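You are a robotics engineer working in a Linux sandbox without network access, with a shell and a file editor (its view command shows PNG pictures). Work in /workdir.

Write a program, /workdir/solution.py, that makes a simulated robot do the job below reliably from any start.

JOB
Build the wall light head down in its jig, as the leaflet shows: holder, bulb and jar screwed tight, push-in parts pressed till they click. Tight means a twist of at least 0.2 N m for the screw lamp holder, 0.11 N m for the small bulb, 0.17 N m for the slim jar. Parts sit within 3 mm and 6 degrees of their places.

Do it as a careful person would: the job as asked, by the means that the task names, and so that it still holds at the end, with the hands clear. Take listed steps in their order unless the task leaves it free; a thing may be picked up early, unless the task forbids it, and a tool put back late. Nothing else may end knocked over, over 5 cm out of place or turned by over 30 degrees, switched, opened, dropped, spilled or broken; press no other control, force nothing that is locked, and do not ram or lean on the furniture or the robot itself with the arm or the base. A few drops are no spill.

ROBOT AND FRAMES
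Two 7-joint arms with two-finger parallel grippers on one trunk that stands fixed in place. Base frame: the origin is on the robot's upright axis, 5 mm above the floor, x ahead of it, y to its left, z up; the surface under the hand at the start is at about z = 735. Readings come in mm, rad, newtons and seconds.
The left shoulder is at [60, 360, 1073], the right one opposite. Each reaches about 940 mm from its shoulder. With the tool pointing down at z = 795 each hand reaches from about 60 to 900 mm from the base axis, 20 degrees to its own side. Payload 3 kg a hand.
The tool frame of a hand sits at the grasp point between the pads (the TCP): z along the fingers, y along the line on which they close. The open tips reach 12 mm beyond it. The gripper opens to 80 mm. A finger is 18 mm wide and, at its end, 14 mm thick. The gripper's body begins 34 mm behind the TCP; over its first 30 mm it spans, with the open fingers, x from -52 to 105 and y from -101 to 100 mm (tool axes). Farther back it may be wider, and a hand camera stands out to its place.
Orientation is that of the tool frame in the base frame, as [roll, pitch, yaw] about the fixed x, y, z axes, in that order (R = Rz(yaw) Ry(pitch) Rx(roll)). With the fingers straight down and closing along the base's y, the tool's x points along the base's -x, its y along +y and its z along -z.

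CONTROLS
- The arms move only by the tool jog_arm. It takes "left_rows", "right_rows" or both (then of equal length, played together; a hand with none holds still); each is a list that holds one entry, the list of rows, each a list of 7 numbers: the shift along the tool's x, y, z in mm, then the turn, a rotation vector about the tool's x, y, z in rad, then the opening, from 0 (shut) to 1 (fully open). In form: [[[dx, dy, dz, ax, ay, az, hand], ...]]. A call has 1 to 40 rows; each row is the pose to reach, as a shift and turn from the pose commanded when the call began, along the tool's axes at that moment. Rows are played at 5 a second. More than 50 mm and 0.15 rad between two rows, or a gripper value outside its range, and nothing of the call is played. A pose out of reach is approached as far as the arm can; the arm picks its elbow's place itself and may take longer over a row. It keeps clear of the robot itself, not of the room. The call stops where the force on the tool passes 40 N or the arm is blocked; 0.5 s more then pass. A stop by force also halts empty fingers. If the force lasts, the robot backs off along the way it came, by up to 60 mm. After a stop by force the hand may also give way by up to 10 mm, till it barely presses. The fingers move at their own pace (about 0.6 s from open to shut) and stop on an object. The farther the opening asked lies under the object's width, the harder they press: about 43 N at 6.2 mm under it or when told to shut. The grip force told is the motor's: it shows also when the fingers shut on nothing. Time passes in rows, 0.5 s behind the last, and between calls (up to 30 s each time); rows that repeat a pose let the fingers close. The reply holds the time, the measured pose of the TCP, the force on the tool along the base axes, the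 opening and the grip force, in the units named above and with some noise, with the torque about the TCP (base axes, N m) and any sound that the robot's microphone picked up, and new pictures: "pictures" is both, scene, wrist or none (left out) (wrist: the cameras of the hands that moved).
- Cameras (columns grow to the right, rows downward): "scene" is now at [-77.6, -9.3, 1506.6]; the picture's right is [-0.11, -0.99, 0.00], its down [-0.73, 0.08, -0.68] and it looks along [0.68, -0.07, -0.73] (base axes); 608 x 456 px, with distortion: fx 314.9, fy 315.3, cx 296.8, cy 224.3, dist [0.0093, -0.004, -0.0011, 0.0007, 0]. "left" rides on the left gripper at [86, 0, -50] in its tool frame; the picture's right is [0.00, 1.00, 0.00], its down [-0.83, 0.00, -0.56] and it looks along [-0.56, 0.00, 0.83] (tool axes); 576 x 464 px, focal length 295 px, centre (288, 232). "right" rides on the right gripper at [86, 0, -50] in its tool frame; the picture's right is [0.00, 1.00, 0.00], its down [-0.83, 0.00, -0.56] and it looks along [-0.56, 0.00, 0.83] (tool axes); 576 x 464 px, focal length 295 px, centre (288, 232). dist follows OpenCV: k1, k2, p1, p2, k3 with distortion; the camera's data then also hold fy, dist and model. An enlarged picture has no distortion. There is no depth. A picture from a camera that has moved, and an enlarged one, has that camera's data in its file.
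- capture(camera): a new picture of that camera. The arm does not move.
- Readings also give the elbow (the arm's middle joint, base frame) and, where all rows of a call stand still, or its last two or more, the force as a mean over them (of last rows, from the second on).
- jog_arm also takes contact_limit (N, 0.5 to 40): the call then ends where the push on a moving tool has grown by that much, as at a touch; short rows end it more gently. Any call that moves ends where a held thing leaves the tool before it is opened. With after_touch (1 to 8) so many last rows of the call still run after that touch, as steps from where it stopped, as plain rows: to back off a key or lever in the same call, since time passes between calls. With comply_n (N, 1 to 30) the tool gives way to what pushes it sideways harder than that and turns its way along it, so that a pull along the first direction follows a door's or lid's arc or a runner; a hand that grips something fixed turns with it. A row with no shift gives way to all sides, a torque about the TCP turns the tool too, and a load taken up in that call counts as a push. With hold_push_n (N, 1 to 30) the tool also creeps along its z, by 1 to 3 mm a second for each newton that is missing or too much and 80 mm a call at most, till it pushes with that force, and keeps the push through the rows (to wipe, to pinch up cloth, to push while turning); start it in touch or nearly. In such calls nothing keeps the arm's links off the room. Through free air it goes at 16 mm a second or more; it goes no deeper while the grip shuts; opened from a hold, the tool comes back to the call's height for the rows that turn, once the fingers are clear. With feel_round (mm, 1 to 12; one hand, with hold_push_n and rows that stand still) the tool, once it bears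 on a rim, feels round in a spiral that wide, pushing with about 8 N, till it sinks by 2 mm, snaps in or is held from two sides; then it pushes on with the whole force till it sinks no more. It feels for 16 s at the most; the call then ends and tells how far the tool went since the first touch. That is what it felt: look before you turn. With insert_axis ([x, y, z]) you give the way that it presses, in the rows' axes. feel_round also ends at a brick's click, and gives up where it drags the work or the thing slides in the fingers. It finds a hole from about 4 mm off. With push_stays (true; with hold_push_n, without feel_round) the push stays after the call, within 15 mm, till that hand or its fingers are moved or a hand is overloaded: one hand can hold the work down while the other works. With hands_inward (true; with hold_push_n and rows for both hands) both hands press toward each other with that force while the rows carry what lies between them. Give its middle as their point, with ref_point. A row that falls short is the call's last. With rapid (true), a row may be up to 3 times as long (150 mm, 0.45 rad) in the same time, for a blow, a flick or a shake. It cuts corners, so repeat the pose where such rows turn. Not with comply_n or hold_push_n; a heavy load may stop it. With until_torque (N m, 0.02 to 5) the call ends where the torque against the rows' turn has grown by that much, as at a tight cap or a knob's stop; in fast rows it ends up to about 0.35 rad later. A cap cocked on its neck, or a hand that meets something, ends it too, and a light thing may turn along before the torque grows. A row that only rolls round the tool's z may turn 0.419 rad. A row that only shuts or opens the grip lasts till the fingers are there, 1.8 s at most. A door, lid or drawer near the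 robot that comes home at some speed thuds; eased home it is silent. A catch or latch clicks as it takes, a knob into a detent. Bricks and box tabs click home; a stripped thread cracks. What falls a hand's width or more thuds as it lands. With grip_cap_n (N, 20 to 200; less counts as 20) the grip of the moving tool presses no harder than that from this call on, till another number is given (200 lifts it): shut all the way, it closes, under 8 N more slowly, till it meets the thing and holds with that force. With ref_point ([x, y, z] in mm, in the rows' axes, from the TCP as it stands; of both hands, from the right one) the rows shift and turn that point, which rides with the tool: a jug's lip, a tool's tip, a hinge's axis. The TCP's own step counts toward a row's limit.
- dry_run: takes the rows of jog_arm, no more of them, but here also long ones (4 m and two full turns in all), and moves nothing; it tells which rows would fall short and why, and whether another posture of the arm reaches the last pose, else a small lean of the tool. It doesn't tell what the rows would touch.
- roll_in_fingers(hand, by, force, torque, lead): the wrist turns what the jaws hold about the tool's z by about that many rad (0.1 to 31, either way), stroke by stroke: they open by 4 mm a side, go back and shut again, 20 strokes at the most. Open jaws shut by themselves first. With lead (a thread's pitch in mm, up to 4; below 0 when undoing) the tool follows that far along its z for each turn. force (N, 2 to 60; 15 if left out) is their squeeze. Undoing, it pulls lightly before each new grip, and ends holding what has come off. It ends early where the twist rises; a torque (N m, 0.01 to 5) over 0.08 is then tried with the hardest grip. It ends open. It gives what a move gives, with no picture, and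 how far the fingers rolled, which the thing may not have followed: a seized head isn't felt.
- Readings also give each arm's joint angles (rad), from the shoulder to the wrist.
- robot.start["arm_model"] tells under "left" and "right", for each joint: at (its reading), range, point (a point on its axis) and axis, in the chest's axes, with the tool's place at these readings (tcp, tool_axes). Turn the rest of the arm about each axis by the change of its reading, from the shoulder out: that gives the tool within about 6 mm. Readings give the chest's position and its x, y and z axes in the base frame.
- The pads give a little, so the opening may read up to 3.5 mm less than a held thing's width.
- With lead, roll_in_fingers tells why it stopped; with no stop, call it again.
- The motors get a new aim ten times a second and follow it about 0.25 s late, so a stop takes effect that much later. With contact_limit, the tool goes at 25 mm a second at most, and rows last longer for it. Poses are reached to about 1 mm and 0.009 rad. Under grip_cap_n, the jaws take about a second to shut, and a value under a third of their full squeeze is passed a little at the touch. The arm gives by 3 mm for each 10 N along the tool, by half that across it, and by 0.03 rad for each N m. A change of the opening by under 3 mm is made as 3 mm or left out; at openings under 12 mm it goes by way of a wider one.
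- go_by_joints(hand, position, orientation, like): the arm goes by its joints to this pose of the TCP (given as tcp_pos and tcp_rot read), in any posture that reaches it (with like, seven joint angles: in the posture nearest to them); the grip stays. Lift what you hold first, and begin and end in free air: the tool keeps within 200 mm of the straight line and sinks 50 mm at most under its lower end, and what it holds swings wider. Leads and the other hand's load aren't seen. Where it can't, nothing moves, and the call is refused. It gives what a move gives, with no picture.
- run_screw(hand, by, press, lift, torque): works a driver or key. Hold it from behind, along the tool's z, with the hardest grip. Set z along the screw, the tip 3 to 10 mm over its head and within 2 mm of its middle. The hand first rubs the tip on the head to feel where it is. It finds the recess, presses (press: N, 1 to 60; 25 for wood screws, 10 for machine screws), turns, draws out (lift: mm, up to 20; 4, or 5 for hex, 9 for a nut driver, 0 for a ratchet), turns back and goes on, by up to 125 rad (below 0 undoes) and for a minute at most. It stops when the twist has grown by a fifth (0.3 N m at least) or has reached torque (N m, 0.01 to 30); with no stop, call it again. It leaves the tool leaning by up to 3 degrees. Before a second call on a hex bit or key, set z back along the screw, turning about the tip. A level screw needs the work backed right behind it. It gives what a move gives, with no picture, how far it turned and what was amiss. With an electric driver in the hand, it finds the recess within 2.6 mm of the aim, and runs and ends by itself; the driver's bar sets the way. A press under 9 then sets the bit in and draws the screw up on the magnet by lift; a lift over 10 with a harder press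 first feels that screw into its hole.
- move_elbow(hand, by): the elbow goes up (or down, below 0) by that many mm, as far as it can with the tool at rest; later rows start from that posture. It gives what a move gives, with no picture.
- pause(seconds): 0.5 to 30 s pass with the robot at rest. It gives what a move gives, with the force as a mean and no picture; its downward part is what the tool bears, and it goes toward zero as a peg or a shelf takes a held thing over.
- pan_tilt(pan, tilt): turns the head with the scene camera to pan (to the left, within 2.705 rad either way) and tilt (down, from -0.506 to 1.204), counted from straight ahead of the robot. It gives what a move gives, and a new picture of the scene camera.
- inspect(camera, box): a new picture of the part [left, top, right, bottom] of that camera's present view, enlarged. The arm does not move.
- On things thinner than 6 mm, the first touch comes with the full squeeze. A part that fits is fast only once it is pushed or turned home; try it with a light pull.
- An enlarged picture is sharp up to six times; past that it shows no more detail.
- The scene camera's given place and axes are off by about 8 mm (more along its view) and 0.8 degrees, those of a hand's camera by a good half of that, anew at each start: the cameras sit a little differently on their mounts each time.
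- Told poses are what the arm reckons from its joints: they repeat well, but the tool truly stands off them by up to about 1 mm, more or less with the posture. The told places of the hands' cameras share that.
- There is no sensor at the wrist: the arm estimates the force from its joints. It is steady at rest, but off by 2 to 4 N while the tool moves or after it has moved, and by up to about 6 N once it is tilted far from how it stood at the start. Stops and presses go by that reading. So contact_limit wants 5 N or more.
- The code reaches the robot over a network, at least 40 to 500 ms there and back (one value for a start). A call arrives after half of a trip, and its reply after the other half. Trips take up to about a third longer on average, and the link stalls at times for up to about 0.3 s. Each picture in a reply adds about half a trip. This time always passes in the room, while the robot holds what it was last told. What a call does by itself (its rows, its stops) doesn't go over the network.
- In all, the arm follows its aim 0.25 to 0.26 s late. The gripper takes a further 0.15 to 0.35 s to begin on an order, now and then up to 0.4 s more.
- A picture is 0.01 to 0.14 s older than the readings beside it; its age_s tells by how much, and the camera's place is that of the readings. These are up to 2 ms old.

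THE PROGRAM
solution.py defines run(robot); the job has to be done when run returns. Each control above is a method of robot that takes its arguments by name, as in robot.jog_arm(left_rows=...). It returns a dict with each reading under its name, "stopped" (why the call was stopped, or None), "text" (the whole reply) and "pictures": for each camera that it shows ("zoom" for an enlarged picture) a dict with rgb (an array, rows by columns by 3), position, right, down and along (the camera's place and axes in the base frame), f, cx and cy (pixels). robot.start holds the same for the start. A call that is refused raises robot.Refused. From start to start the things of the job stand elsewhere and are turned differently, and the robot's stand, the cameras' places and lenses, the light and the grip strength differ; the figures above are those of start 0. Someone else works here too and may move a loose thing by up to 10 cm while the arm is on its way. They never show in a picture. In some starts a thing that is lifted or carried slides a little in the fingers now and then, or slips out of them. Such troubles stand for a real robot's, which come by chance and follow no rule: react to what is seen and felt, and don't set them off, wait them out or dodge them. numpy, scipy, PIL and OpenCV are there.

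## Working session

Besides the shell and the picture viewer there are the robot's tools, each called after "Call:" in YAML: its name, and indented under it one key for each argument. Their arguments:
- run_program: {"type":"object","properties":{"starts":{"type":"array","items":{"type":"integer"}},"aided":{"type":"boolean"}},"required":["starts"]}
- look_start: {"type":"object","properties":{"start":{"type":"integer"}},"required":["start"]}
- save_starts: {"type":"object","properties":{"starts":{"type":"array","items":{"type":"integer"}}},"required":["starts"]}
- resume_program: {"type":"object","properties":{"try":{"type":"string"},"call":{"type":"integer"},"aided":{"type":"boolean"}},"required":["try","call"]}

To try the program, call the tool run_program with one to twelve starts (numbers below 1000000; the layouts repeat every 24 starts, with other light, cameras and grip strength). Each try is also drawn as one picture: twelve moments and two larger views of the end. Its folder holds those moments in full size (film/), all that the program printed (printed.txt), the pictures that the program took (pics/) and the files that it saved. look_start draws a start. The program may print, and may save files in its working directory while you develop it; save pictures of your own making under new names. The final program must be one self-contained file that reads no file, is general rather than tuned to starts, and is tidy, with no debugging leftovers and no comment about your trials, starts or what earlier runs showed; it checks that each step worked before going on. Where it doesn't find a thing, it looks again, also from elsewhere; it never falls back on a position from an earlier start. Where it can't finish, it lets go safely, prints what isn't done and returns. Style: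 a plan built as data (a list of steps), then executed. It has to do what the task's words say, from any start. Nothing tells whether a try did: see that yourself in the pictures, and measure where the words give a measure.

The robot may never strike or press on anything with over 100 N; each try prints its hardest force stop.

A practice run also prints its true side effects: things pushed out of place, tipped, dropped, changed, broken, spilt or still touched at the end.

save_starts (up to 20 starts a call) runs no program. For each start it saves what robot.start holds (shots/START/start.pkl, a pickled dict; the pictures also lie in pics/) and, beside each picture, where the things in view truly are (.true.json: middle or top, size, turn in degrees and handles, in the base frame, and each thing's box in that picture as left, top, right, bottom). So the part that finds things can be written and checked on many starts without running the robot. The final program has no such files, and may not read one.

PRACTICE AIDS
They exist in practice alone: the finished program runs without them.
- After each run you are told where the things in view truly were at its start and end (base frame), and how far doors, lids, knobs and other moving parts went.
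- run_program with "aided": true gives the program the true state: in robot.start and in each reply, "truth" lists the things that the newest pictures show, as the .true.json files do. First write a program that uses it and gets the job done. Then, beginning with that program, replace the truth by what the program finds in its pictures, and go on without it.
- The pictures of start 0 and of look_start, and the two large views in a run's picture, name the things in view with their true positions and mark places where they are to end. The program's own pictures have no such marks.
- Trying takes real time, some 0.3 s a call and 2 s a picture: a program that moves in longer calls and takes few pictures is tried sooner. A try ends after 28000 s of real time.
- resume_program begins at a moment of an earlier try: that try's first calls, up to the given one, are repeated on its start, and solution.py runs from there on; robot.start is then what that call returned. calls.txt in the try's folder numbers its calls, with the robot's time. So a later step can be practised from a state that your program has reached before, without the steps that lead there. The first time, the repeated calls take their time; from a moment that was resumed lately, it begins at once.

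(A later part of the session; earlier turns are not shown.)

```bash
cd /workdir && cat src/80_grasp.py src/60_bench.py
```

```text
# ---------------------------------------------------------------- choosing grasps

Grasp = namedtuple("Grasp", "tool width cost")  # tool is the pose of the TCP in the part's frame
ALL_ROUND = np.arange(24) * PI / 12
CLOSING_Y, CLOSING_X = (0, PI), (PI / 2, -PI / 2)
TILTS = np.array([0, 8, -8, 16, -16, 24, -24, 32]) * DEG


def from_top(width, tip, spins=ALL_ROUND, tilts=TILTS, at=(0, 0), cost=0.0):
    """Grasps along a part's axis, with the fingertips at the height tip."""
    return [Grasp(shift(*at, tip + 6 * np.cos(tilt) + 9 * abs(np.sin(tilt))) @ turn(spin * Z) @ turn(tilt * Y) @ DOWN
                  @ shift(z=-6), width, cost + 3 * abs(tilt)) for spin in spins for tilt in tilts]


def from_side(width, height, depth, spins=ALL_ROUND, cost=0.0, rolls=(0, PI)):
    """Grasps across a part's axis, which lies depth beyond the TCP; unrolled, the camera is at the part's lower end."""
    return [Grasp(shift(z=height) @ turn(spin * Z) @ turn(-PI / 2 * Y) @ DOWN @ turn(roll * Z) @ turn(tilt * Y)
                  @ shift(z=-depth), width, cost + 2 * abs(tilt))
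            for spin, roll, tilt in itertools.product(spins, rolls, (0, 0.25, -0.25, 0.55))]


def by_ends(length, depth, spins=ALL_ROUND):
    return from_side(length, length / 2, depth, spins, 0.5, CLOSING_X)


GRASPS = {
    "hood": from_top(9.8, 124),
    "disc": from_top(26, 8),
    "spacer": from_top(20, 35) + from_side(20, 10, 5) + from_side(20, 34, 5),
    "lid": from_top(51.8, 2.5) + from_top(51.8, 8, cost=1),
    "holder": (from_top(27, 19) + from_side(27, 6, 4) + from_side(27, 2, 8, cost=0.5) + from_side(27, 18, 6)
               + from_side(27, 33, 8) + by_ends(37, 6)),
    "sleeve": from_top(36, 13.5) + from_side(36, 0, 5),
    "pipe": from_top(2, 97, CLOSING_X, at=(43.9, 0)),
    "connector": (from_top(20, 22, CLOSING_Y) + from_top(20, 26.5, CLOSING_Y, cost=0.3)
                  + [grasp for height, cost in ((6, 0), (0, 0.5), (16, 0), (28, 0.5)) for higher in (0, 1)
                     for grasp in from_side(20, height, 7 + 3.5 * higher, CLOSING_Y, cost + higher)
                     + from_side(14, height, 5 + 5.5 * higher, CLOSING_X, cost + higher)]
                  + by_ends(34, 7, CLOSING_X + CLOSING_Y)),
    "cover": from_top(70, 18, CLOSING_Y) + from_top(18.8, 29.5, at=(0, -14), cost=1),
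    "grommet": (from_top(18, 11) + from_side(11.6, -2.5, 6) + from_side(11.6, -2.5, 9, cost=0.5)
                + from_side(18, 14, 7) + from_side(18, 22, 9, cost=0.5) + by_ends(26, 8)),
    "plate": from_top(3, 82, CLOSING_X, at=(10.5, 10)),
    "pin": (from_top(14, 20) + from_side(6, 3, 7) + from_side(6, 3, 9.5, cost=0.5) + from_side(6, -1.5, 8, cost=1)
            + from_side(14, 21, 8) + from_side(14, 30, 9, cost=0.5) + by_ends(28, 8)),
    "bulb": (from_top(31.2, 34) + from_side(13.4, 10, 4) + from_side(13.4, 7, 8, cost=0.5)
             + from_side(31.2, 42, 5)),
    "jar": from_top(52, 73) + from_side(52, 48, 4) + from_side(52, 32, 6, cost=0.5) + from_side(52, 80, 6, cost=0.5),
    "collar": from_top(60, 12.5),
}
# Where the shut fingers press on a part.
PRESSES = {
    "connector": from_top(0, 34, CLOSING_Y + CLOSING_X),
    "cover": from_top(0, 28.1, at=(0, 12)),
    "grommet": from_top(0, 26),
    "plate": from_top(0, 100, at=(10.5, 0)),
    "pin": from_top(0, 28),
    "collar": [grasp for spin in ALL_ROUND for grasp in
               from_top(0, 10.3, (spin, spin + PI), at=43 * np.array([np.cos(spin), np.sin(spin)]))],
}
SQUEEZES = {"sleeve": 2.0}  # how much a soft part is squashed in the grip
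# The least turn about its axis after which a part looks the same.
SYMMETRY = {"hood": PI / 2, "connector": PI}
SKEWS = [turn_about(6 * Z, (lean, 0, yaw)) for lean, yaw in
         ((0, 0.22), (0, -0.22), (0, 0.45), (0, -0.45), (0.22, 0), (-0.22, 0))]
READY = 40.0  # how far short of a grasp the hand stops for a last look
TOPPLING = ("hood", "plate", "grommet", "pin", "bulb")

Way = namedtuple("Way", "cost arm tool detail")
NO_WAY = Way(np.inf, None, None, None)


def cheapest(ways):
    return min(ways, key=lambda way: way.cost, default=NO_WAY)


def spins_of(part):
    return ALL_ROUND if part.shape.round else np.arange(0, 6.2, SYMMETRY.get(part.name, 2 * PI))


def effort(arm, tools, way):
    """What it costs an arm to reach each tool pose and the pose beside it that way gives."""
    postures, cost = arm.chain.solve(tools)
    return postures, np.maximum(cost, arm.chain.track([way(tool) for tool in tools], postures, 10)[1])


class Planner:
    """Finds the ways to bring one part to its home: directly, or from hand to hand."""

    def __init__(self, hands, part, home, step):
        self.hands, self.rig, self.bench = hands, hands.rig, hands.bench
        self.part, self.home, self.step = part, home, step
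        self.known = {}

    def remembered(self, method, arm, grasp):
        likeness = grasp.tool[2] if self.part.shape.round else grasp.tool.ravel()
        key = (method, arm, grasp.width, *np.round(likeness, 2))
            self.known[key] = method(arm, grasp).cost

    def delivery(self, arm, grasp):
        """The tool's pose with the part at home, and how far above that the hand has to let go."""
        if grasp.tool[2, 2] > -0.7:
            return NO_WAY
        tools = [self.home @ turn(spin * Z) @ grasp.tool for spin in spins_of(self.part)]
        costs = effort(arm, tools, lambda tool: shift(z=self.step.via[0][2] + 20) @ tool)[1]
        costs += 4 * (self.step.torque > 0 and grasp.tool[2, 2] > -0.995)
        best = NO_WAY
        for k in costs.argsort():
            early = 0.0
            while early <= self.step.fall and costs[k] + 0.2 * early < best.cost:
                room = room_between(hand_at(shift(z=early) @ tools[k], grasp.width + 4 * (grasp.width > 0)), self.bench.stack, 4)
                if room > 0.9:
                    best = cheapest([best, Way(costs[k] + 0.2 * early + 0.2 * (4 - room), arm, tools[k], early)])
                    break
                early += max(0.5, 1 - room)
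        return best

    def partners(self, giver, grasp):
        """The grasps with which the other hand can take the part over and deliver it, the best first."""
        giving = hand_at(grasp.tool, grasp.width - 1)[:2] + hand_at(grasp.tool, grasp.width + 8)
        ways = [Way(other.cost + self.remembered(self.delivery, giver.other, other) + 1.5
                    - abs(other.tool[:3, 1] @ grasp.tool[:3, 1]), giver.other, None, other) for other in GRASPS[self.part.name]]
        for way in sorted(ways, key=lambda way: way.cost):
            if np.isfinite(way.cost):
                taking = hand_at(way.detail.tool, way.detail.width - 1)[:2] + hand_at(way.detail.tool, way.detail.width + 12)
                if room_between(giving, taking, 2) > 1.5 and room_between(giving[-1:], taking[-1:], 5) >= 5:
                    yield way

    def partner(self, giver, grasp):
        return next(self.partners(giver, grasp), NO_WAY)

    def hand_over(self, giver, grasp):
        """Where the giving hand holds the part out, and the grasp of the taking one."""
        jig, obstacles = self.bench.jig.place[:3, 3], self.bench.besides(self.part)
        best = NO_WAY
        for partner in itertools.islice(self.partners(giver, grasp), 3):
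            link = inv(grasp.tool) @ partner.detail.tool
            apex = turn(swing(unit(Z + link[:3, 2]), -Z))
            apex = turn((giver.side * PI / 2 - np.arctan2(-apex[1, 2], -apex[0, 2])) * Z) @ apex
            tools = np.array([pose((x, y, jig[2] + z), turn(yaw * Z) @ turn(lean * Y) @ apex)
                              for x, y, z, yaw, lean in itertools.product(
                                  jig[0] + np.array([-120, -50, 20]), (-240, -120, 0, 120, 240), (110, 180, 260, 340),
                                  (-0.5, 0, 0.5), (0, 0.5, -0.5))])
            giving, costs = giver.chain.solve(tools)
            taking, more = effort(giver.other, tools @ link, lambda tool: tool @ shift(z=-60))
            nearness = np.maximum(1 - np.linalg.norm(tools[:, :2, 3] - jig[:2], axis=1) / 170, 0)
            costs = partner.cost + (costs + more) / 2 + (tools[:, 2, 3] - jig[2]) / 200 + 6 * nearness
            for k in costs.argsort():
                if costs[k] < best.cost:
                    bodies = [hand_at(tool, 50) + arm.links(tool, joints) for arm, tool, joints in
                              ((giver, tools[k], giving[k]), (giver.other, tools[k] @ link, taking[k]))]
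                    if min(room_between(bodies[0] + bodies[1], obstacles, 25), room_between(bodies[0][3:], bodies[1][3:], 25)) >= 25:
                        best = Way(costs[k], giver, tools[k], partner.detail)
        return best

    def onward(self, arm, grasp):
        """What it costs to go on from a grasp: to deliver, to hand over, or to put the part down and take it anew."""
        if "best" not in self.known:
            self.known["best"] = min(self.remembered(self.delivery, *pair)
                                     for pair in itertools.product(self.rig.arms, GRASPS[self.part.name]))
        direct = self.remembered(self.delivery, arm, grasp)
        if np.isfinite(direct):
            return direct
        return min(3 + self.remembered(self.partner, arm, grasp), self.known["best"] + 9 + self.part.shape.radius / 10)

    def put_down(self, arm, grasp):
        """The tool's pose for laying the part on a free spot of a board, from which it can be taken better."""
        shape, obstacles = self.part.shape, self.bench.besides(self.part)
        spots = [apply(board.place, (x, y, 0)) for board in self.bench.boards for x, y in itertools.product(
            *(spread(low + 45, high - 45, 30) for low, high in board.shape.boxes[0, :2]))]
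        ring = np.array([outward(bearing, 0) for bearing in ALL_ROUND])
        area = np.vstack([ring * r + 6 * Z for r in spread(0, max(shape.radius, 45), 6)])
        spots = [spot for spot in spots if min(thing.distance(area + spot, 3) for thing in obstacles) >= 3]
        spots.sort(key=lambda spot: max(norm(spot - each.chain.points[0]) for each in self.rig.arms)
                   - 2 * min(thing.distance(spot[None] + 70 * Z, 70) for thing in obstacles))
        rests = [min((resting(shape, attitude @ turn(spin * Z)) for spin in spins_of(self.part)),
                     key=lambda rest: rest[2] @ grasp.tool[:, 2]) for attitude in ATTITUDES[self.part.name]
                 if attitude is not UPRIGHT or self.part.name not in TOPPLING]
        ways = []
        for spot, rest, yaw in itertools.product(spots[:12:3], rests, ALL_ROUND[::4]):
            place = pose(spot) @ turn(yaw * Z) @ rest
            tool = place @ grasp.tool
            if tool[2, 2] < -0.8 and room_between(hand_at(shift(z=4) @ tool, grasp.width + 10), obstacles, 3) > 2:
                ways.append(Way(arm.chain.solve(tool)[1][0] + self.pick(place).cost, arm, tool, None))
        return cheapest(ways)

    def finishing(self, grasps):
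        """The easiest of the grasps on the part where it stands in the stack."""
        tools, obstacles = [self.part.place @ grasp.tool for grasp in grasps], self.bench.besides(self.part)
        ways = [Way(cost + grasp.cost, arm, tool, grasp) for arm in self.rig.arms
                for grasp, tool, cost in zip(grasps, tools, effort(arm, tools, lambda tool: shift(z=50) @ tool)[1])]
        best = NO_WAY
        for way in sorted(ways, key=lambda way: way.cost):
            if way.cost < best.cost:
                lowest = shift(z=min(self.home[2, 3] - self.part.place[2, 3], 0)) @ way.tool
                room = room_between(hand_at(lowest, way.detail.width + 4 * (way.detail.width > 0)), obstacles, 4)
                best = cheapest([best, way._replace(cost=way.cost + 0.3 * (4 - room) ** 2)])
        return best

    def room_for(self, tool, opening, obstacles, needed):
        """The least room on the hand's way down to a grasp; the fingertips may come nearer to the ground."""
        room = 4.0
        for back, up in ((4, 0), (0, 0), (15, 0), (READY, 0), (READY, 30), (READY, 70), (READY, 120), (READY, 170)):
            if room > needed:
                hand = hand_at(shift(z=up) @ tool @ shift(z=-back), opening)
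                room = min(room, room_between(hand, obstacles, 4) + 2 * (back == 0))
        return room

    def pick(self, place, skews=(UPRIGHT,)):
        """The best way to take the part from a place; a hand that comes askew turns the part as it closes."""
        obstacles = self.bench.besides(self.part)
        options = [(grasp, skew) for grasp in GRASPS[self.part.name] for skew in skews
                   if (place @ grasp.tool @ skew)[2, 2] < -0.75]
        tools = [place @ grasp.tool @ skew for grasp, skew in options]
        ways = []
        for arm in self.rig.arms if options else ():
            crowding = max(0, 400 - abs(place[1, 3] - self.hands.parking(arm.other)[1, 3])) ** 3 / 2e6
            for (grasp, skew), tool, cost in zip(options, tools, effort(arm, tools, lambda at: at @ shift(z=-READY))[1]):
                if np.isfinite(cost):
                    cost += crowding + grasp.cost + 4 * (1 + tool[2, 2]) + 12 * (3 - np.trace(skew[:3, :3]))
                    ways.append(Way(cost + self.onward(arm, grasp), arm, tool, (grasp, skew)))
        best = NO_WAY
        for way in sorted(ways, key=lambda way: way.cost):
            grasp, skew = way.detail
            for spare in (2.5, 4.5, 7) if way.cost < best.cost else ():
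                opening = min((grasp.width + 18 * norm(skew[1, ::2])) / skew[1, 1] + 2 * spare, WIDEST)
                needed = max(4 - np.sqrt((best.cost - way.cost) / 0.5), -1)
                room = self.room_for(way.tool, opening, obstacles, needed)
                if room <= needed:
                    break
                cost = way.cost + 0.5 * (4 - room) ** 2 + 0.2 * (7 - spare)
                best = cheapest([best, Way(cost, way.arm, way.tool, (grasp, opening, skew, room))])
        return best

    def best_pick(self):
        way = self.pick(self.part.place)
        if way.cost > self.known.get("best", 0) + 9:
            way = cheapest([way, self.pick(self.part.place, SKEWS)])
        return way


# ---------------------------------------------------------------- what is where

FIXTURES = {"jig": leeway(10, 0.15, 5, 0.001), "leaflet": leeway(15, 0.15, 4, 0.03),
            "left board": leeway(15, 0.15, 0.05, 0.0003), "right board": leeway(15, 0.15, 0.05, 0.0003)}
LOOSE = leeway(4, 0.15)
PAIRS = ("disc", "connector")
CRADLED = {"left board": "hood", "right board": "plate"}
TABLE = Shape(Block(WOOD, (250, 1100), (-900, 900), (-60, 0)), step=400)


class Bench:
    """The table and the things on it, as far as the cameras have shown them."""

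    def __init__(self):
        self.things, self.stack, self.clues = [], [], []
        self.height = 735.0

    def named(self, *names):
        return [thing for thing in self.things if thing.name in names]

    @property
    def jig(self):
        return self.things[0]

    @property
    def boards(self):
        return self.named("left board", "right board")

    def besides(self, *things):
        """The table and all that is on it, but for the given things."""
        return [Thing("table", TABLE, shift(z=self.height))] + [thing for thing in self.things if thing not in things]

    def grounds(self, shape, middle, reach, cell):
        """Frames of the surfaces in each cell: the table, a board, or the slope from a board's edge down."""
        frames = []
        for x, y in itertools.product(*(at + spread(-far, far, cell) for at, far in zip(middle, reach))):
            beyond, outward = np.inf, X
            for board in self.boards:
                point, box = apply(inv(board.place), (x, y, self.height))[:2], board.shape.boxes[0, :2]
                over = np.concatenate([box[:, 0] - point, point - box[:, 1]])
                if over.max() < beyond:
                    beyond, outward = over.max(), board.place[:3, :3] @ [-X, -Y, X, Y][over.argmax()]
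            if beyond > -cell / 2:
                frames.append(shift(x, y, self.height))
            if beyond < cell / 2 or 0 < len(self.things) and len(self.boards) < 2:
                frames.append(shift(x, y, self.height + BOARD))
            if abs(beyond - shape.radius / 3) < (cell + shape.radius) / 2:
                frames.append(shift(x, y, self.height + 6) @ turn(min(0.4, 7 / shape.radius) * np.cross(Z, outward)))
        return np.array(frames)

    def find(self, name, clues, middle, reach, least=0.15):
        """Adds the likeliest such thing within reach (along x and y) of middle, if it is likely enough."""
        shape = SHAPES[name]
        cell = np.clip(1.3 * shape.radius, 40, 150)
        for clue in clues:
            clue.leave_out([thing for thing in self.things if thing not in self.boards], self.height)
            if shape.colour == GLASS:
                clue.mark_glass(self.boards, self.height)
        if name in CRADLED:
            guesses = [shift(*part.place[:2, 3], self.height + BOARD) @ turn((quarter * PI / 2 + yaw) * Z)
                       for part in self.named(CRADLED[name]) for quarter in range(4) for yaw in spread(-0.25, 0.25, 0.1)]
        else:
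            guesses = candidates(clues, shape, ATTITUDES[name], self.grounds(shape, middle, reach, cell), cell, self.things)
        merit, place = likeliest(clues, shape, guesses, self.things, FIXTURES.get(name, LOOSE))
        if merit > least:
            self.things.append(Thing(name, LEAFLET_STAND if name == "leaflet" else shape, place))
        return merit > least

    def calibrate(self, things, reaches):
        """Finds how the cameras truly sit on the hands, from things seen in many postures."""
        views = [clue.view for clue in self.clues]
        free = {thing: FIXTURES.get(thing.name, LOOSE) for thing in things}
        free.update({view.mount: leeway(8, 0.02) for view in views})
        if max(reaches) < 4:
            free.update({view.slack: SLACK for view in views})
        fit(views, things, free, self.things, reaches)
        self.height = self.jig.place[2, 3]

    def lacks(self, name):
        return len(self.named(name)) < 1 + (name in PAIRS)

    def take_stock(self, names):
        """Looks in the overviews for such things, all round the jig."""
        middle = self.jig.middle
        for name in names:
            area = (middle + 300 * X, (150, 220)) if name == "leaflet" else (middle - 30 * X, (320, 580))
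            while self.lacks(name) and self.find(name, self.clues, *area):
                pass

    def map_out(self):
        """Calibrates the cameras on the jig and the large parts, then finds all the rest."""
        self.stack = [self.jig]
        self.calibrate([self.jig], (16, 12, 9, 7, 5, 4, 3, 2))
        self.calibrate([self.jig], (2, 1.5, 1))
        self.take_stock(["leaflet", "hood", "left board", "pipe", "plate", "right board", "disc"])
        self.calibrate(self.named("jig", "hood", "pipe", "disc"), (3, 2, 1.5, 1))
        self.take_stock(ATTITUDES)
```

```bash
cd /workdir && cat src/90_build.py src/20_parts.py
```

```text
# ---------------------------------------------------------------- building

OTHER_POSTURE = leeway(0.7, 0.002)
IN_HAND = leeway(4, 0.12)
SEEN, CLEARLY_SEEN = 0.4, 0.55
PRESS_ALL = True
NUDGES = [UPRIGHT] + [pose(1.2 * outward(bearing, 0)) for bearing in ALL_ROUND[::4]]
TWISTS = [turn(angle * DEG * Z) for angle in sorted(range(-40, 50, 5), key=abs)]


def ball_round(thing):
    return thing.middle, thing.shape.radius + 12


def twins(part):
    """The poses in which a part looks much as it does in its present one."""
    turns = [PI * X] if abs(part.place[2, 2]) < 0.5 else []
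    if not part.shape.round and part.name != "hood":
        turns += [share * SYMMETRY.get(part.name, 2 * PI) * Z for share in (0.25, 0.5, 0.75)]
    return [part.place @ turn_about(part.shape.middle, vector) for vector in turns]


class Builder:
    """Carries out the steps of the plan."""

    def __init__(self, robot):
        self.rig, self.bench = Rig(robot), Bench()
        self.hands = Hands(self.rig, self.bench)

    def home(self, step):
        """Where the part of a step is to end: on its host, and turned as the jig is unless the host sets that."""
        host, = self.bench.named(step.host)
        home = host.place @ shift(*step.at)
        return home @ turn(heading(inv(home) @ self.bench.jig.place) * Z) if step.host == "hood" else home

    def aim(self, step, part):
        """The pose at home that is nearest to how the part is turned now."""
        home = self.home(step)
        spin = heading(inv(home) @ part.place)
        return home @ turn((spin if part.shape.round else spin - wrap(spin, SYMMETRY.get(part.name, 2 * PI))) * Z)

    def planner(self, step, part):
        return Planner(self.hands, part, self.home(step), step)

    def measure(self, part, views, guesses=(), play=LOOSE, stack=()):
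        """Fits a part, and the stack if given, to close-ups; returns the share of its outline found.

        The result holds for the hand that took the last view, in the posture that it had then.
        """
        others, scores = self.bench.besides(part)[1:], []
        if part.name == "hood":  # its small square foot shows too little of how it is turned
            play = np.append(play[:5], 0.001)
        for place in [part.place, *guesses]:
            guess = part.at(place)
            share, = fit(views, [guess], {guess: play}, others, (5, 3.5, 2.5, 1.7, 1.2))
            scores.append((share * (1 if scores else 1.03), guess.place))
        part.place = max(scores, key=lambda entry: entry[0])[1]
        free = {view.slack: SLACK if view.slack is views[-1].slack else OTHER_POSTURE for view in views}
        free[part] = play
        for first, thing in enumerate(stack):
            if thing.name == "jig":
                free[tuple(stack)] = leeway(1.5, 0.01, 0.7, 0.001)
            elif thing.name in ("hood", "pipe"):
                free[tuple(stack[first:])] = leeway(0.6, 0.01, 0.1, 0.003)
        return fit(views, [part, *stack], free, others, (2.5, 1.7, 1.2, 0.8, 0.6))[0]

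    def study(self, part):
        """Looks at a loose part closely from three sides; tells whether it is there."""
        arm = self.hands.nearer(part.middle)
        self.hands.park(arm.other)
        arm.opening = WIDEST
        for board in self.bench.named("left board") if part.name == "hood" else ():
            part.place = part.place @ turn(heading(inv(part.place) @ board.place) * Z)
        share = self.measure(part, self.hands.close_ups(arm, part, 3), twins(part))
        if part.shape.round:
            part.place = part.place @ turn(np.arctan2(part.place[2, 1], part.place[2, 0]) * Z)
        return share > SEEN

    def loose(self, name):
        return [thing for thing in self.bench.named(name) if thing not in self.bench.stack]

    def look_round(self, part):
        """Looks for a part round the place where it was last."""
        self.bench.things.remove(part)
        arm, clues = self.hands.nearer(part.middle), []
        arm.opening = WIDEST
        for bearing in (0, 1.2, -1.2):
            eye = np.array([*part.middle[:2], self.bench.height + 330]) - 120 * outward(bearing, 0)
            clues += self.hands.overview(arm, eye, bearing, 0.2)
        if clues:
            self.bench.find(part.name, clues, part.middle, (160, 160), least=0.3)

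    def locate(self, step):
        """A loose part for a step, freshly measured."""
        for _ in range(4):
            if not self.loose(step.part):
                self.bench.things = [thing for thing in self.bench.things
                                     if thing in self.bench.stack or thing.name in FIXTURES]
                self.hands.survey()
                self.bench.take_stock(ATTITUDES)
            parts = self.loose(step.part)
            if len(parts) > 1:
                parts.sort(key=lambda part: self.planner(step, part).best_pick().cost)
            if parts and self.study(parts[0]):
                return parts[0]
            if parts:
                self.look_round(parts[0])
        raise Trouble(f"the {step.part} was not found")

    def take(self, arm, part, grasp, opening, skew=UPRIGHT, views=()):
        """Closes a hand on a part, after a last look at it."""
        arm.opening = min(max(opening + 10, 45), WIDEST)
        ready = part.place @ grasp.tool @ skew @ shift(z=-READY)
        self.hands.travel(arm, ready)
        play = leeway(2, 0.05) if views else leeway(1.5, 0.03, 0.4, 0.01)
        if self.measure(part, [*views, *arm.close_ups(ball_round(part))], play=play) < 0.8 * SEEN:
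            raise Trouble(f"the {part.name} is no longer where it was")
        arm.opening, goal = opening, part.place @ grasp.tool @ skew
        arm.creep(goal @ shift(z=-24), goal[:3, 2])
        if arm.probe(goal) < 4:
            if self.rig.state["stopped"]:
                arm.line(arm.aim @ shift(z=-2))
            arm.grip(grasp.width - SQUEEZES.get(part.name, grasp.width))
            if -5 < arm.width - grasp.width < 2.5:
                part.place = goal @ inv(grasp.tool)
                arm.held, arm.held_width = part, grasp.width
                return
            arm.grip(opening)
        arm.line(ready, 12)
        raise Trouble(f"the fingers did not close on the {part.name} as they should")

    def pick_up(self, step, part):
        way = self.planner(step, part).best_pick()
        if np.isinf(way.cost):
            raise Trouble(f"there is no way to take the {part.name}")
        arm = way.arm
        self.take(arm, part, *way.detail[:3])
        arm.line(shift(z=READY) @ arm.aim if part.place[2, 2] > 0.98 else arm.aim @ shift(z=-READY), 9)

    def let_go(self, arm, spare, back):
        arm.held = None
        arm.grip(max(arm.held_width + spare, arm.width))
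        arm.line(arm.aim @ shift(z=-back), 12)

    def measure_held(self, arm, views, stack=()):
        """Finds how a part sits in a hand, where it may have turned or slid."""
        part, expected = arm.held, arm.held.place
        if self.measure(part, views, [], IN_HAND, stack) > CLEARLY_SEEN:
            return
        middle = apply(arm.pose, 6 * Z)
        guesses = [change @ expected for axis in arm.pose[:3, :3].T for size in (-2, -1, 1, 2)
                   for change in (turn_about(middle, 0.25 * size * axis), pose(5 * size * axis))]
        if self.measure(part, views, guesses, IN_HAND, stack) < 0.8 * SEEN:
            part.place = expected
            raise Trouble(f"the {part.name} does not show in the hand")

    def pass_on(self, way):
        """Gives a part to the other hand, which takes it as the step needs."""
        giver, taker, part = way.arm, way.arm.other, way.arm.held
        self.hands.travel(giver, way.tool)
        taker.opening = WIDEST
        views = self.hands.close_ups(taker, part, 1, giver.close_ups(ball_round(part)))
        planned = giver.hold
        self.measure_held(giver, views)
        if np.less(gap(planned, giver.hold), (1.5, 0.06)).all():
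            self.take(taker, part, way.detail, way.detail.width + 12, views=views)
            self.let_go(giver, 8, 60)

    def lay_down(self, way):
        self.hands.travel(way.arm, shift(z=25) @ way.tool)
        way.arm.probe(shift(z=-1) @ way.tool, force=6)
        self.let_go(way.arm, 10, 50)

    def balls(self, part):
        foot = max(part.shape.high[:2] - part.shape.low[:2]) / 2
        return (apply(part.place, part.shape.middle * (1, 1, 0.3)), foot + 18), (part.middle, part.shape.radius + 50)

    def line_up(self, step, arm, offset):
        """Brings the held part to an offset from its home, as both cameras show it."""
        part = arm.held
        for _ in range(4):
            self.measure_held(arm, [*arm.other.close_ups(*self.balls(part)), *arm.close_ups(*self.balls(part))], self.bench.stack)
            goal = self.aim(step, part) @ shift(*offset)
            if np.less(gap(part.place, goal), (2.5, 0.04)).all():
                return
            arm.line(goal @ arm.hold, 8)

    def lower(self, step, arm, early):
        """Lowers the held part gently; where it catches, tries again close by. Tells whether it went in."""
        aim, height = self.aim(step, arm.held), step.entry
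        for nudge in TWISTS if step.part == "hood" else NUDGES:
            goal = aim @ nudge @ arm.hold
            arm.creep(shift(z=height + 0.5) @ goal, -Z)
            arm.probe(shift(z=early or -3) @ goal)
            note("probed", self.offset(step, arm.held))
            height = self.offset(step, arm.held)[2, 3]
            if height < max(step.bite, early + 2.5):
                return True
        return False

    def insert(self, step, way):
        """Lines the held part up over its home, lowers it, and fastens it if the grasp allows that."""
        arm, part, early = way.arm, way.arm.held, way.detail
        self.hands.travel(arm, way.tool @ inv(arm.hold) @ shift(*step.via[0]) @ shift(z=10) @ arm.hold)
        foot = part.shape.points[part.shape.points[:, 2] < 12]
        arm.other.opening = WIDEST
        self.hands.watch(arm.other, apply(part.place, np.vstack([foot, foot - 14 * Z])), [arm.eye],
                         arm.body(way.tool) + arm.body(shift(z=60) @ arm.pose))
        self.line_up(step, arm, step.via[0])
        above = arm.aim
        for offset in step.via[1:]:
            arm.probe(self.aim(step, part) @ shift(*offset) @ arm.hold)
            self.line_up(step, arm, offset)
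        if not self.lower(step, arm, early):
            arm.line(above, 8)
            raise Trouble(f"the {part.name} caught on its way in")
        self.bench.stack.append(part)
        arm.held = None
        if step.torque and arm.pose[2, 2] < -0.995:
            self.screw(step, arm)
        elif (step.bite or PRESS_ALL) and not step.torque and not early:
            self.press(step, arm)
        self.let_go(arm, 4, 50)

    def offset(self, step, part):
        return inv(self.aim(step, part)) @ part.place

    def press(self, step, arm):
        """Presses ever harder till the part clicks."""
        for force in (15, 24, 33):
            if not self.rig.fastened:
                arm.probe(shift(z=-force - step.bite) @ arm.aim, force, 2)

    def screw(self, step, arm):
        """Turns a part till it is tight, with a twist well over the least one."""
        self.hands.park(arm.other)
        for _ in range(6):
            if not self.rig.fastened:
                self.rig.call("roll_in_fingers", hand=arm.name, by=30, force=20, torque=1.35 * step.torque, lead=step.lead)
                arm.opening = arm.width

    def drive_home(self, step, part):
        """Screws or presses home a part that stands loose in the stack."""
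        grasps = PRESSES.get(part.name) or [grasp for grasp in GRASPS[part.name]
                                            if grasp.tool[2, 2] < (-0.999 if step.torque else -0.8)]
        way = self.planner(step, part).finishing(grasps)
        if np.isinf(way.cost):
            raise Trouble(f"no hand can get at the {part.name}")
        arm, grasp = way.arm, way.detail
        if grasp.width:
            self.take(arm, part, grasp, grasp.width + 8)
            arm.held = None
        else:
            arm.opening = arm.held_width = 0
            self.hands.travel(arm, shift(z=12) @ way.tool)
            arm.probe(shift(z=-step.entry) @ way.tool)
        (self.screw if step.torque else self.press)(step, arm)
        self.let_go(arm, 4 * (grasp.width > 0), 50)

    def is_home(self, step, part):
        """Looks from two sides whether a part in the stack sits where it should."""
        part.place, views = self.aim(step, part), []
        for arm in sorted(self.rig.arms, key=lambda arm: norm(arm.eye - part.middle)):
            arm.opening = WIDEST
            self.hands.watch(arm, apply(part.place, part.shape.points), [view.camera[:3, 3] for view in views])
            views += arm.close_ups(*self.balls(part))
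        guesses = [part.place @ shift(z=z) for z in np.arange(6, step.entry + 6, 8)]
        share = self.measure(part, views, guesses, leeway(2, 0.05, 4, 0.03), self.bench.stack[:-1])
        note("verify", share, self.offset(step, part))
        if share < 0.8 * SEEN:
            self.bench.stack.remove(part)
            raise Trouble(f"the {part.name} does not show in its place")
        return np.less(gap(pose(), self.offset(step, part)), (2, 0.07)).all()

    def advance(self, step, count):
        """Does the next thing that a step needs, after which the stack holds count things; tells when all is done."""
        arm = next((arm for arm in self.rig.arms if arm.held), None)
        if arm:
            planner, grasp = self.planner(step, arm.held), Grasp(arm.hold, arm.held_width, 0)
            for plan, act in ((planner.delivery, lambda way: self.insert(step, way)),
                              (planner.hand_over, self.pass_on), (planner.put_down, self.lay_down)):
                way = plan(arm, grasp)
                if np.isfinite(way.cost):
                    act(way)
                    return False
            raise Trouble(f"the {step.part} cannot go in as it is held")
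        if len(self.bench.stack) < count:
            self.pick_up(step, self.locate(step))
            return False
        part = self.bench.stack[-1]
        if self.is_home(step, part) and (self.rig.fastened or not step.bite):
            return True
        self.drive_home(step, part)
        return False

    def carry_out(self, step):
        count, troubles = len(self.bench.stack) + 1, []
        self.rig.fastened = False
        for _ in range(14):
            try:
                if self.advance(step, count):
                    return
            except Trouble as trouble:
                troubles.append(trouble)
                if len(troubles) > 3:
                    break
                for arm in self.rig.arms:
                    if arm.held and isinstance(trouble, Dropped):
                        part, arm.held = arm.held, None
                        self.look_round(part)
        raise Trouble(troubles[-1] if troubles else f"the {step.part} does not go home")

    def look_about(self):
        self.hands.find_jig()
        self.hands.survey()
        self.bench.map_out()


def run(robot):
    builder = Builder(robot)
    builder.look_about()
    for step in PLAN:
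        builder.carry_out(step)


# ---------------------------------------------------------------- the kit, each part as it stands in the jig

POST = [(0, 18), (4, 18), (4, 96), (2, 98), (0, 98)]
BOARD = 9.0
SHAPES = {
    "jig": Shape(Block(STEEL, (-80, 100), (-70, 70), (2.3, 10)), Block(WOOD, (-78, 98), (-68, 68), (10, 18)),
                 tube(WHITE, 42.3, 44.4, 18, 58), *fence(WOOD, (-7.4, 7.4), (-7.4, 7.4), (18, 36), 8.8),
                 Lathe(WOOD, POST, (66.8, 39.8)), Lathe(WOOD, POST, (66.8, -39.8)), step=4),
    "leaflet": Shape(Block(WHITE, (0, 3), (-210, 210), (0, 297)), step=12),
    "left board": Shape(Block(WOOD, (-75, 195), (-237, 73), (-BOARD, 0)), tube(WHITE, 42.3, 44.4, 0, 40),
                        tube(WOOD, 7.5, 15, 0, 16, (140, -195)), step=4),
    "right board": Shape(Block(WOOD, (-234, 36), (-135, 175), (-BOARD, 0)),
                         *fence(WOOD, (0, 12.7), (-51, 51), (0, 20), 8),
                         *fence(WOOD, (-206.6, -191.4), (-112.4, -91.2), (0, 10), 8),
                         *fence(WOOD, (-151.6, -136.4), (-112.4, -91.2), (0, 10), 8),
                         tube(WOOD, 6.1, 13, 0, 11.3, (-84, -100)), tube(WOOD, 3.5, 11, 0, 16, (-24, -100)), step=4),
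    "hood": Shape(Lathe(BLACK, [(0, 24), (8, 24), (62, 50), (62, 52), (0, 52)]),
                  Lathe(STEEL, [(0, 52), (4.9, 52), (4.9, 148.5), (3.7, 150), (0, 150)]),
                  Block(BLACK, (-7, 7), (-7, 7), (1.6, 27)), Block(BLACK, (-5.5, 5.5), (-5.5, 5.5), (0, 1.6)), step=2.5),
    "disc": Shape(Lathe(WHITE, [(5.6, 0), (40.5, 0), (41.9, 1.5), (41.9, 4.6), (40.5, 6), (13, 6), (13, 20),
                                (6.8, 20), (5.6, 19)]), marks=[(0, 0, 19, 5.6)]),
    "spacer": Shape(Lathe(GREY, [(6.8, 0), (9.95, 0), (9.95, 44), (6.8, 44), (5.6, 43), (5.6, 1)]),
                    marks=[(0, 0, 43, 5.6)], step=1.5),
    "lid": Shape(Lathe(BRASS, [(6.2, 0.2), (25.9, 0.2), (25.9, 15), (24, 15), (23, 14), (23, 3), (6.2, 3)])),
    "holder": Shape(Lathe(WHITE, [(6.7, 0.1), (13.5, 0.1), (13.5, 36.9), (8.8, 36.9), (7.3, 35.5), (7.3, 18),
                                  (5.3, 18), (5.3, 1.5)]), marks=[(0, 0, 35.5, 7.3), (0, 0, 1.5, -5.3)], step=1.5),
    "sleeve": Shape(Lathe(RED, [(15.3, 0.1), (18, 0.1), (18, 21.9), (15.3, 21.9), (14.2, 21), (14.2, 1)])),
    "pipe": Shape(tube(BLACK, 42.9, 44.9, 0, 110), *fence(BLACK, (49.4, 89.3), (-32.3, 32.3), (0, 40), 2.7),
                  Block(BLACK, (43, 47), (-35, 35), (0, 40)), Block(BLACK, (49.4, 89.3), (-32.3, 32.3), (0, 22)),
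                  *both_sides(BLACK, (89, 92), (35, 41), (0, 37)), *both_sides(BLACK, (28, 43), (32, 35), (0, 40)),
                  *both_sides(BLACK, (37, 43), (22, 32), (0, 40)),
                  Block(WHITE, (49.4, 61.2), (-32.3, 32.3), (22, 32)), Block(WHITE, (75.8, 89.3), (-32.3, 32.3), (22, 32)),
                  Block(WHITE, (61.2, 75.8), (-4.7, 4.7), (22, 32)),
                  *both_sides(WHITE, (61.2, 75.8), (25.3, 32.3), (22, 32)), step=3),
    "connector": Shape(Block(WHITE, (-7, 7), (-10, 10), (1.3, 31)), Block(WHITE, (-5.8, 5.8), (-8.8, 8.8), (0, 1.3)),
                       *both_sides(ORANGE, (-4.7, 4.7), (1.2, 8), (31, 34)), step=1.2),
    "cover": Shape(Block(BLACK, (-22, 22), (-35, 35), (6, 28.1)), *both_sides(BLACK, (-18, 18), (30, 32), (0, 6)),
                   Lathe(BLACK, [(6.1, 28.1), (9.4, 28.1), (9.4, 40), (7.1, 40), (6.1, 39.2)], (0, -14)),
                   marks=[(11, 19, 28.1, 3.4)]),
    "grommet": Shape(Lathe(GREY, [(0, 0), (4.6, 0), (5.8, 1.2), (5.8, 9), (9, 9), (9, 19), (5, 26), (0, 26)]), step=1),
    "plate": Shape(Block(BLACK, (9, 12), (-50, 50), (0, 100)), Block(BLACK, (-12, 9), (9, 29), (63, 68)),
                   *both_sides(BLACK, (1.8, 9), (42, 46), (0, 40)), *both_sides(BLACK, (1.8, 4.9), (36.5, 42), (0, 40)),
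                   marks=[(-3, 19, 68, 3.8)], step=3),
    "pin": Shape(Lathe(WHITE, [(0, 0), (1.8, 0), (3, 1.2), (3, 15), (7, 15), (7, 27), (6, 28), (0, 28)]), step=1),
    "bulb": Shape(Lathe(STEEL, [(0, 0), (3, 0), (6.7, 5), (6.7, 20), (0, 20)]),
                  Lathe(WHITE, [(0, 20), (8.3, 20), (15.6, 36), (15.6, 48), (14.8, 52.5), (11.5, 57.5), (6.2, 61), (0, 62)]),
                  step=1.5),
    "jar": Shape(Lathe(GLASS, [(0, 0), (21.3, 0), (21.3, 15), (26, 22), (26, 93), (24, 95), (0, 95)])),
    "collar": Shape(Lathe(BLACK, [(39, 0), (41, 0), (42.4, 2), (42.4, 7), (47, 7), (47, 10.3), (30, 10.3), (30, 24.6), (27.2, 24.6),
                                  (27.2, 7.5), (39, 7.5)])),
}
LEAFLET_STAND = Shape(Block(WHITE, (-8, 150), (-220, 220), (-12, 302)), step=12)

# How things may lie about, in the order in which they are looked for.
UPRIGHT, FLAT, UPSIDE_DOWN = pose(), turn(PI / 2 * X), turn(PI * X)
ATTITUDES = {
    "jig": [UPRIGHT], "leaflet": [turn(0.51 * Y)], "hood": [UPRIGHT], "pipe": [UPRIGHT], "left board": [UPRIGHT],
    "right board": [UPRIGHT], "plate": [UPRIGHT], "disc": [UPRIGHT], "collar": [UPRIGHT], "cover": [UPRIGHT],
    "lid": [UPRIGHT], "sleeve": [UPRIGHT, FLAT], "bulb": [UPRIGHT, turn(78 * DEG * X)], "holder": [UPRIGHT, FLAT],
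    "spacer": [UPRIGHT, FLAT], "connector": [UPRIGHT, FLAT, turn(PI / 2 * Y)],
    "grommet": [UPRIGHT, FLAT], "pin": [UPRIGHT, FLAT, UPSIDE_DOWN], "jar": [UPRIGHT, FLAT],
}
```

```bash
cd /workdir && cat mk.sh; ls; ls dev; cat dev/hook.py 2>/dev/null | head -120; cat ed.py
```

```text
#!/bin/bash
# mk.sh [LAST] [try step]  -> dev solution.py ; mk.sh final -> clean
cd /workdir
cat src/*.py > solution.py
[ "$1" = final ] && exit
echo "SAVE = True; SKIP = ${SKIP:-0}; LAST = ${1:-99}; RESUME = $([ -n "$2" ] && echo "('$2', $3)" || echo None)" >> solution.py
cat dev/hook.py >> solution.py
[ -n "$2" ] && python3 -c "import pickle;print('call',pickle.load(open('runs/$2/state$3.pkl','rb'))['calls'])"
python3 -c "import solution" && python3 -m pyflakes solution.py 2>/dev/null
true
dev
ed.py
lg
mk.sh
pics
rd
rd-j
runs
shots
solution.py
src
start0
tools_truth.py
tr
tx
v
cal.pkl
dat.py
e3.py
hook.py
lab.py
m2.py
mont.py
p1.py
p2.py
p3.py
s4.py
s5.py
s6.py


# ================================================================ DEV HOOK
import pickle as _pk, time as _tm, re as _re, traceback as _tb, os as _os
np.set_printoptions(precision=2, suppress=True, linewidth=200)
_D = dict(depth=0, calls=0, t=0, n=0, f=None, step=-1, truth=[], builder=None)
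def _s(a):
    if isinstance(a, np.ndarray) and a.shape == (4, 4): return '<' + ' '.join(f'{v:.1f}' for v in a[:3, 3]) + '|' + ' '.join(f'{v:.1f}' for v in [*(swing(Z * np.sign(a[2, 2] + 1e-9), a[:3, 2])[:2] / DEG), heading(a) / DEG]) + '>'
    if isinstance(a, np.ndarray): return str(a.round(1)) if a.size < 8 else '.'
    if isinstance(a, (Arm, Thing)): return a.name
    if isinstance(a, Step): return a.part
    if isinstance(a, Grasp): return f'G(w{a.width} t{np.arctan2(a.tool[2, 0], -a.tool[2, 2]) / DEG:.0f} z{a.tool[2, 3]:.0f})'
    if isinstance(a, (float, np.floating)): return f'{a:.2f}'
    if isinstance(a, (tuple, list)): return '(' + ' '.join(map(_s, a)) + ')' if len(a) < 6 else f'[{len(a)}]'
    if isinstance(a, (View, Clues)): return 'v'
    return str(a)[:300]
def note(*a):
    if _D['f'] is None: _D['f'] = open('log.txt', 'a')
    print(f"{_D['calls']:4d} " + ' ' * _D['depth'] + ' '.join(map(_s, a)), file=_D['f'], flush=True)
def _trace(cls, *names, quiet=False):
    for name in names:
        def make(f, name):
            def g(self, *a, **k):
                if not quiet: note(name, *a)
                _D['depth'] += 1
                try: r = f(self, *a, **k)
                except Trouble as t:
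                    if not getattr(t, 'told', 0): note('TROUBLE', name, t); t.told = 1
                    raise
                finally: _D['depth'] -= 1
                if quiet: note(name, *(a if quiet == 2 else ()), '->', r)
                return r
            return g
        if hasattr(cls, name): setattr(cls, name, make(getattr(cls, name), name))
_trace(Builder, *[n for n, f in vars(Builder).items() if callable(f) and n not in 'home aim planner measure measure_held loose balls __init__ offset height'.split()])
_ln = Arm.line
def _l(self, goal, step=20):
    _ln(self, goal, step)
    if step == 10: note('  res', (self.pose - goal)[:3, 3], rotvec(self.pose @ inv(goal)) * 1000)
Arm.line = _l
_trace(Planner, 'pick', 'hand_over', 'finishing', 'put_down', quiet=True); _trace(Hands, 'watch', quiet=True); _trace(Arm, 'probe', quiet=True)
_wm = Arm.would_meet
def _w(self, poses):
    r = _wm(self, poses); _D['calls'] += 1
    if r: note('WOULD MEET', self.name, poses[-1])
    return r
Arm.would_meet = _w
_lk = likeliest
def likeliest(clues, shape, *a):
    r = _lk(clues, shape, *a); note('find', [n for n in SHAPES if SHAPES[n] is shape][0], *r); return r
_call = Rig.call
_STD = None
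def _c(self, control, **k):
    _D['calls'] += 1
    try: r = _call(self, control, **k)
    except Dropped: note('# DROP', control, self.state['stopped'], self.left.width, self.right.width); raise
    _D['t'] = r.get('t', _D['t'])
    extra = {a: b for a, b in r.items() if a not in self.robot.start and 'allow a turn' not in a and 'stopped in' not in a and 'so far' not in a and a not in ('stopped', 'text', 'truth', 'pictures')}
    if 'truth' in r: _D['truth'] = r['truth']
    hand = k.get('hand') or ('left' if 'left_rows' in k else 'right')
    opts = {a: b for a, b in k.items() if 'rows' not in a and a != 'insert_axis'}
    if control != 'inspect' and (opts and r['stopped'] or r['stopped'] or any('mean' not in a for a in extra)):
        note('#', control, hand, str(opts), ('touch' if 'changed by' in r['stopped'] else 'STOP ' + str(r['stopped'])[:160]) if r['stopped'] else '', str({a: b for a, b in extra.items() if 'mean' not in a} or ''), 'F', np.array(r[hand + '_ft_force']), 'w', r[hand + '_grip_width'])
    if control != 'inspect':
        with open('texts.txt', 'a') as f: print(_D['calls'], control, opts, r['text'].replace('\n', ' ; '), file=f)
    return r
Rig.call = _c
_grip = Arm.grip
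def _g(self, o, *a, **k):
    _grip(self, o, *a, **k); note('grip', self.name, o, '->', self.width, float(self.read('finger_force')))
Arm.grip = _g
def _overlay(v, things, others):
    im = np.ascontiguousarray((255 * (v.rgb[..., ::-1] / 255) ** 0.7).astype('uint8'))
    for k, t in enumerate(things):
        p, n, _ = v.contour(t, [o for o in [*things, *others] if o is not t], 200)
        for q in v.project(apply(t.place, p)): cv2.circle(im, (int(q[0] * 16), int(q[1] * 16)), 12, (0, 255, 0) if k == 0 else (255, 0, 255), -1, cv2.LINE_AA, 4)
    up = v.camera[2, :2]
    return np.ascontiguousarray(im[::-1, ::-1] if up[1] > 0 else im)
_LONG = {'hood': 'cone hood', 'disc': 'centring disc', 'spacer': 'spacer tube', 'lid': 'drilled lid', 'holder': 'screw lamp holder', 'sleeve': 'sealing sleeve', 'pipe': 'bracket pipe', 'connector': 'lever connector', 'cover': 'bracket cover', 'plate': 'wall plate', 'bulb': 'small bulb', 'jar': 'slim jar', 'collar': 'trim collar', 'jig': 'lamp jig'}
_measure = Builder.measure
def _m(self, part, views, *a, **k):
    before = part.place; _D['n'] += 1; _os.makedirs('m', exist_ok=True)
    if SAVE: _pk.dump(dict(part=self.bench.things.index(part), things=[(t.name, t.place) for t in self.bench.things], stack=[self.bench.things.index(t) for t in self.bench.stack],
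        views=[dict(png=cv2.imencode('.jpg', v.rgb, [1, 96, cv2.IMWRITE_JPEG_SAMPLING_FACTOR, cv2.IMWRITE_JPEG_SAMPLING_FACTOR_444])[1], told=v.told, f=v.f, centre=v.centre, mount=v.mount.place, slack=id(v.slack), hands=[(h.name, h.place) for h in v.hands]) for v in views]), open(f"m/{_D['n']:03d}.pkl", 'wb'))
    r = _measure(self, part, views, *a, **k)
    tr = [t for t in _D['truth'] if t['name'] == _LONG.get(part.name)]
    tr = min(tr, key=lambda t: norm(t['centre'] - part.middle)) if tr else None
    note(f"m{_D['n']:03d}", part.name, len(views), 'share', r, 'moved', part.middle - apply(before, part.shape.middle), f'{norm(swing(before[:3, 2], part.place[:3, 2])) / DEG:.1f}deg',
         *(['truth err', part.middle - tr['centre'], f"tilt {np.arccos(part.place[2, 2]) / DEG:.1f}/{tr['tilt']}"] if tr else []))
    if views: cv2.imwrite(f"m/{_D['n']:03d}.jpg", np.hstack([_overlay(v, [part] + [t for t in self.bench.stack if t is not part], self.bench.things) for v in views]))
    return r
Builder.measure = _m
def _save(b, tag):
    _pk.dump(dict(calls=_D['calls'], things=[(t.name, t.place) for t in b.bench.things], stack=[b.bench.things.index(t) for t in b.bench.stack], height=b.bench.height,
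                  mounts=[a.mount.place for a in b.rig.arms], openings=[a.opening for a in b.rig.arms], start=_D['start']), open(f'state{tag}.pkl', 'wb'))
_carry = Builder.carry_out
def _co(self, step):
    i = [k for k, s in enumerate(PLAN) if s is step][0]
    if i < _D.get('first', 0) or i > LAST: return
    _save(self, i); note(f'===== step {i} {step.part} t={_D["t"]:.0f} cpu={_tm.process_time():.0f}'); _D['step'] = i
    if self.bench.named(step.host)[0] not in self.bench.stack: return
    try: _carry(self, step)
    except Trouble as t:
        if not SKIP: raise
        note('SKIPPED', t); print('SKIPPED', step.part, t)
        for arm in self.rig.arms:
            if arm.held: self.hands.park(arm); self.bench.things.remove(arm.held); arm.held = None; arm.grip(80)
    _save(self, i + 1)
Builder.carry_out = _co
_look = Builder.look_about
def _la(self):
    _D['builder'] = self
    if not RESUME:
        _look(self); _pk.dump([(t.name, t.place) for t in self.bench.things], open('found.pkl', 'wb')); note('mounts', *[a.mount.place for a in self.rig.arms]); return
    d = _D['resume']; self.rig.state.update(_D['now'])
    self.bench.things = [Thing(n, LEAFLET_STAND if n == 'leaflet' else SHAPES[n], p) for n, p in d['things']]
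    self.bench.stack = [self.bench.things[k] for k in d['stack']]; self.bench.height = d['height']
    for a, m, o in zip(self.rig.arms, d['mounts'], d['openings']): a.mount.place, a.opening, a.aim = m, o, a.pose
Builder.look_about = _la
class _Proxy:
import glob
def sub(old,new,files=None):
    hits=[f for f in (files or sorted(glob.glob('/workdir/src/*.py'))+['/workdir/dev/hook.py']) if old in open(f).read()]
    n=sum(open(f).read().count(old) for f in hits)
    if n!=1: print('!!! matches',n,old[:70]); return
    s=open(hits[0]).read(); open(hits[0],'w').write(s.replace(old,new))
def method(name,new,file=None):
    """replace def name (method or function) by new text"""
    import re
    hits=[(f,m) for f in sorted(glob.glob(f'/workdir/src/{file or ""}*.py')) for m in re.finditer(r'^( *)def '+name+r'\(',open(f).read(),re.M)]
    if len(hits)!=1: print('!!! defs',len(hits),name); return
    f,m=hits[0]; s=open(f).read(); lines=s[m.start():].split('\n'); k=1
    while k<len(lines) and (not lines[k].strip() or len(lines[k])-len(lines[k].lstrip())>len(m.group(1))): k+=1
    while not lines[k-1].strip(): k-=1
    rest='\n'.join(lines[k:])
    open(f,'w').write(s[:m.start()]+(new.strip('\n')+'\n'+rest if new else rest.lstrip('\n')))
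```

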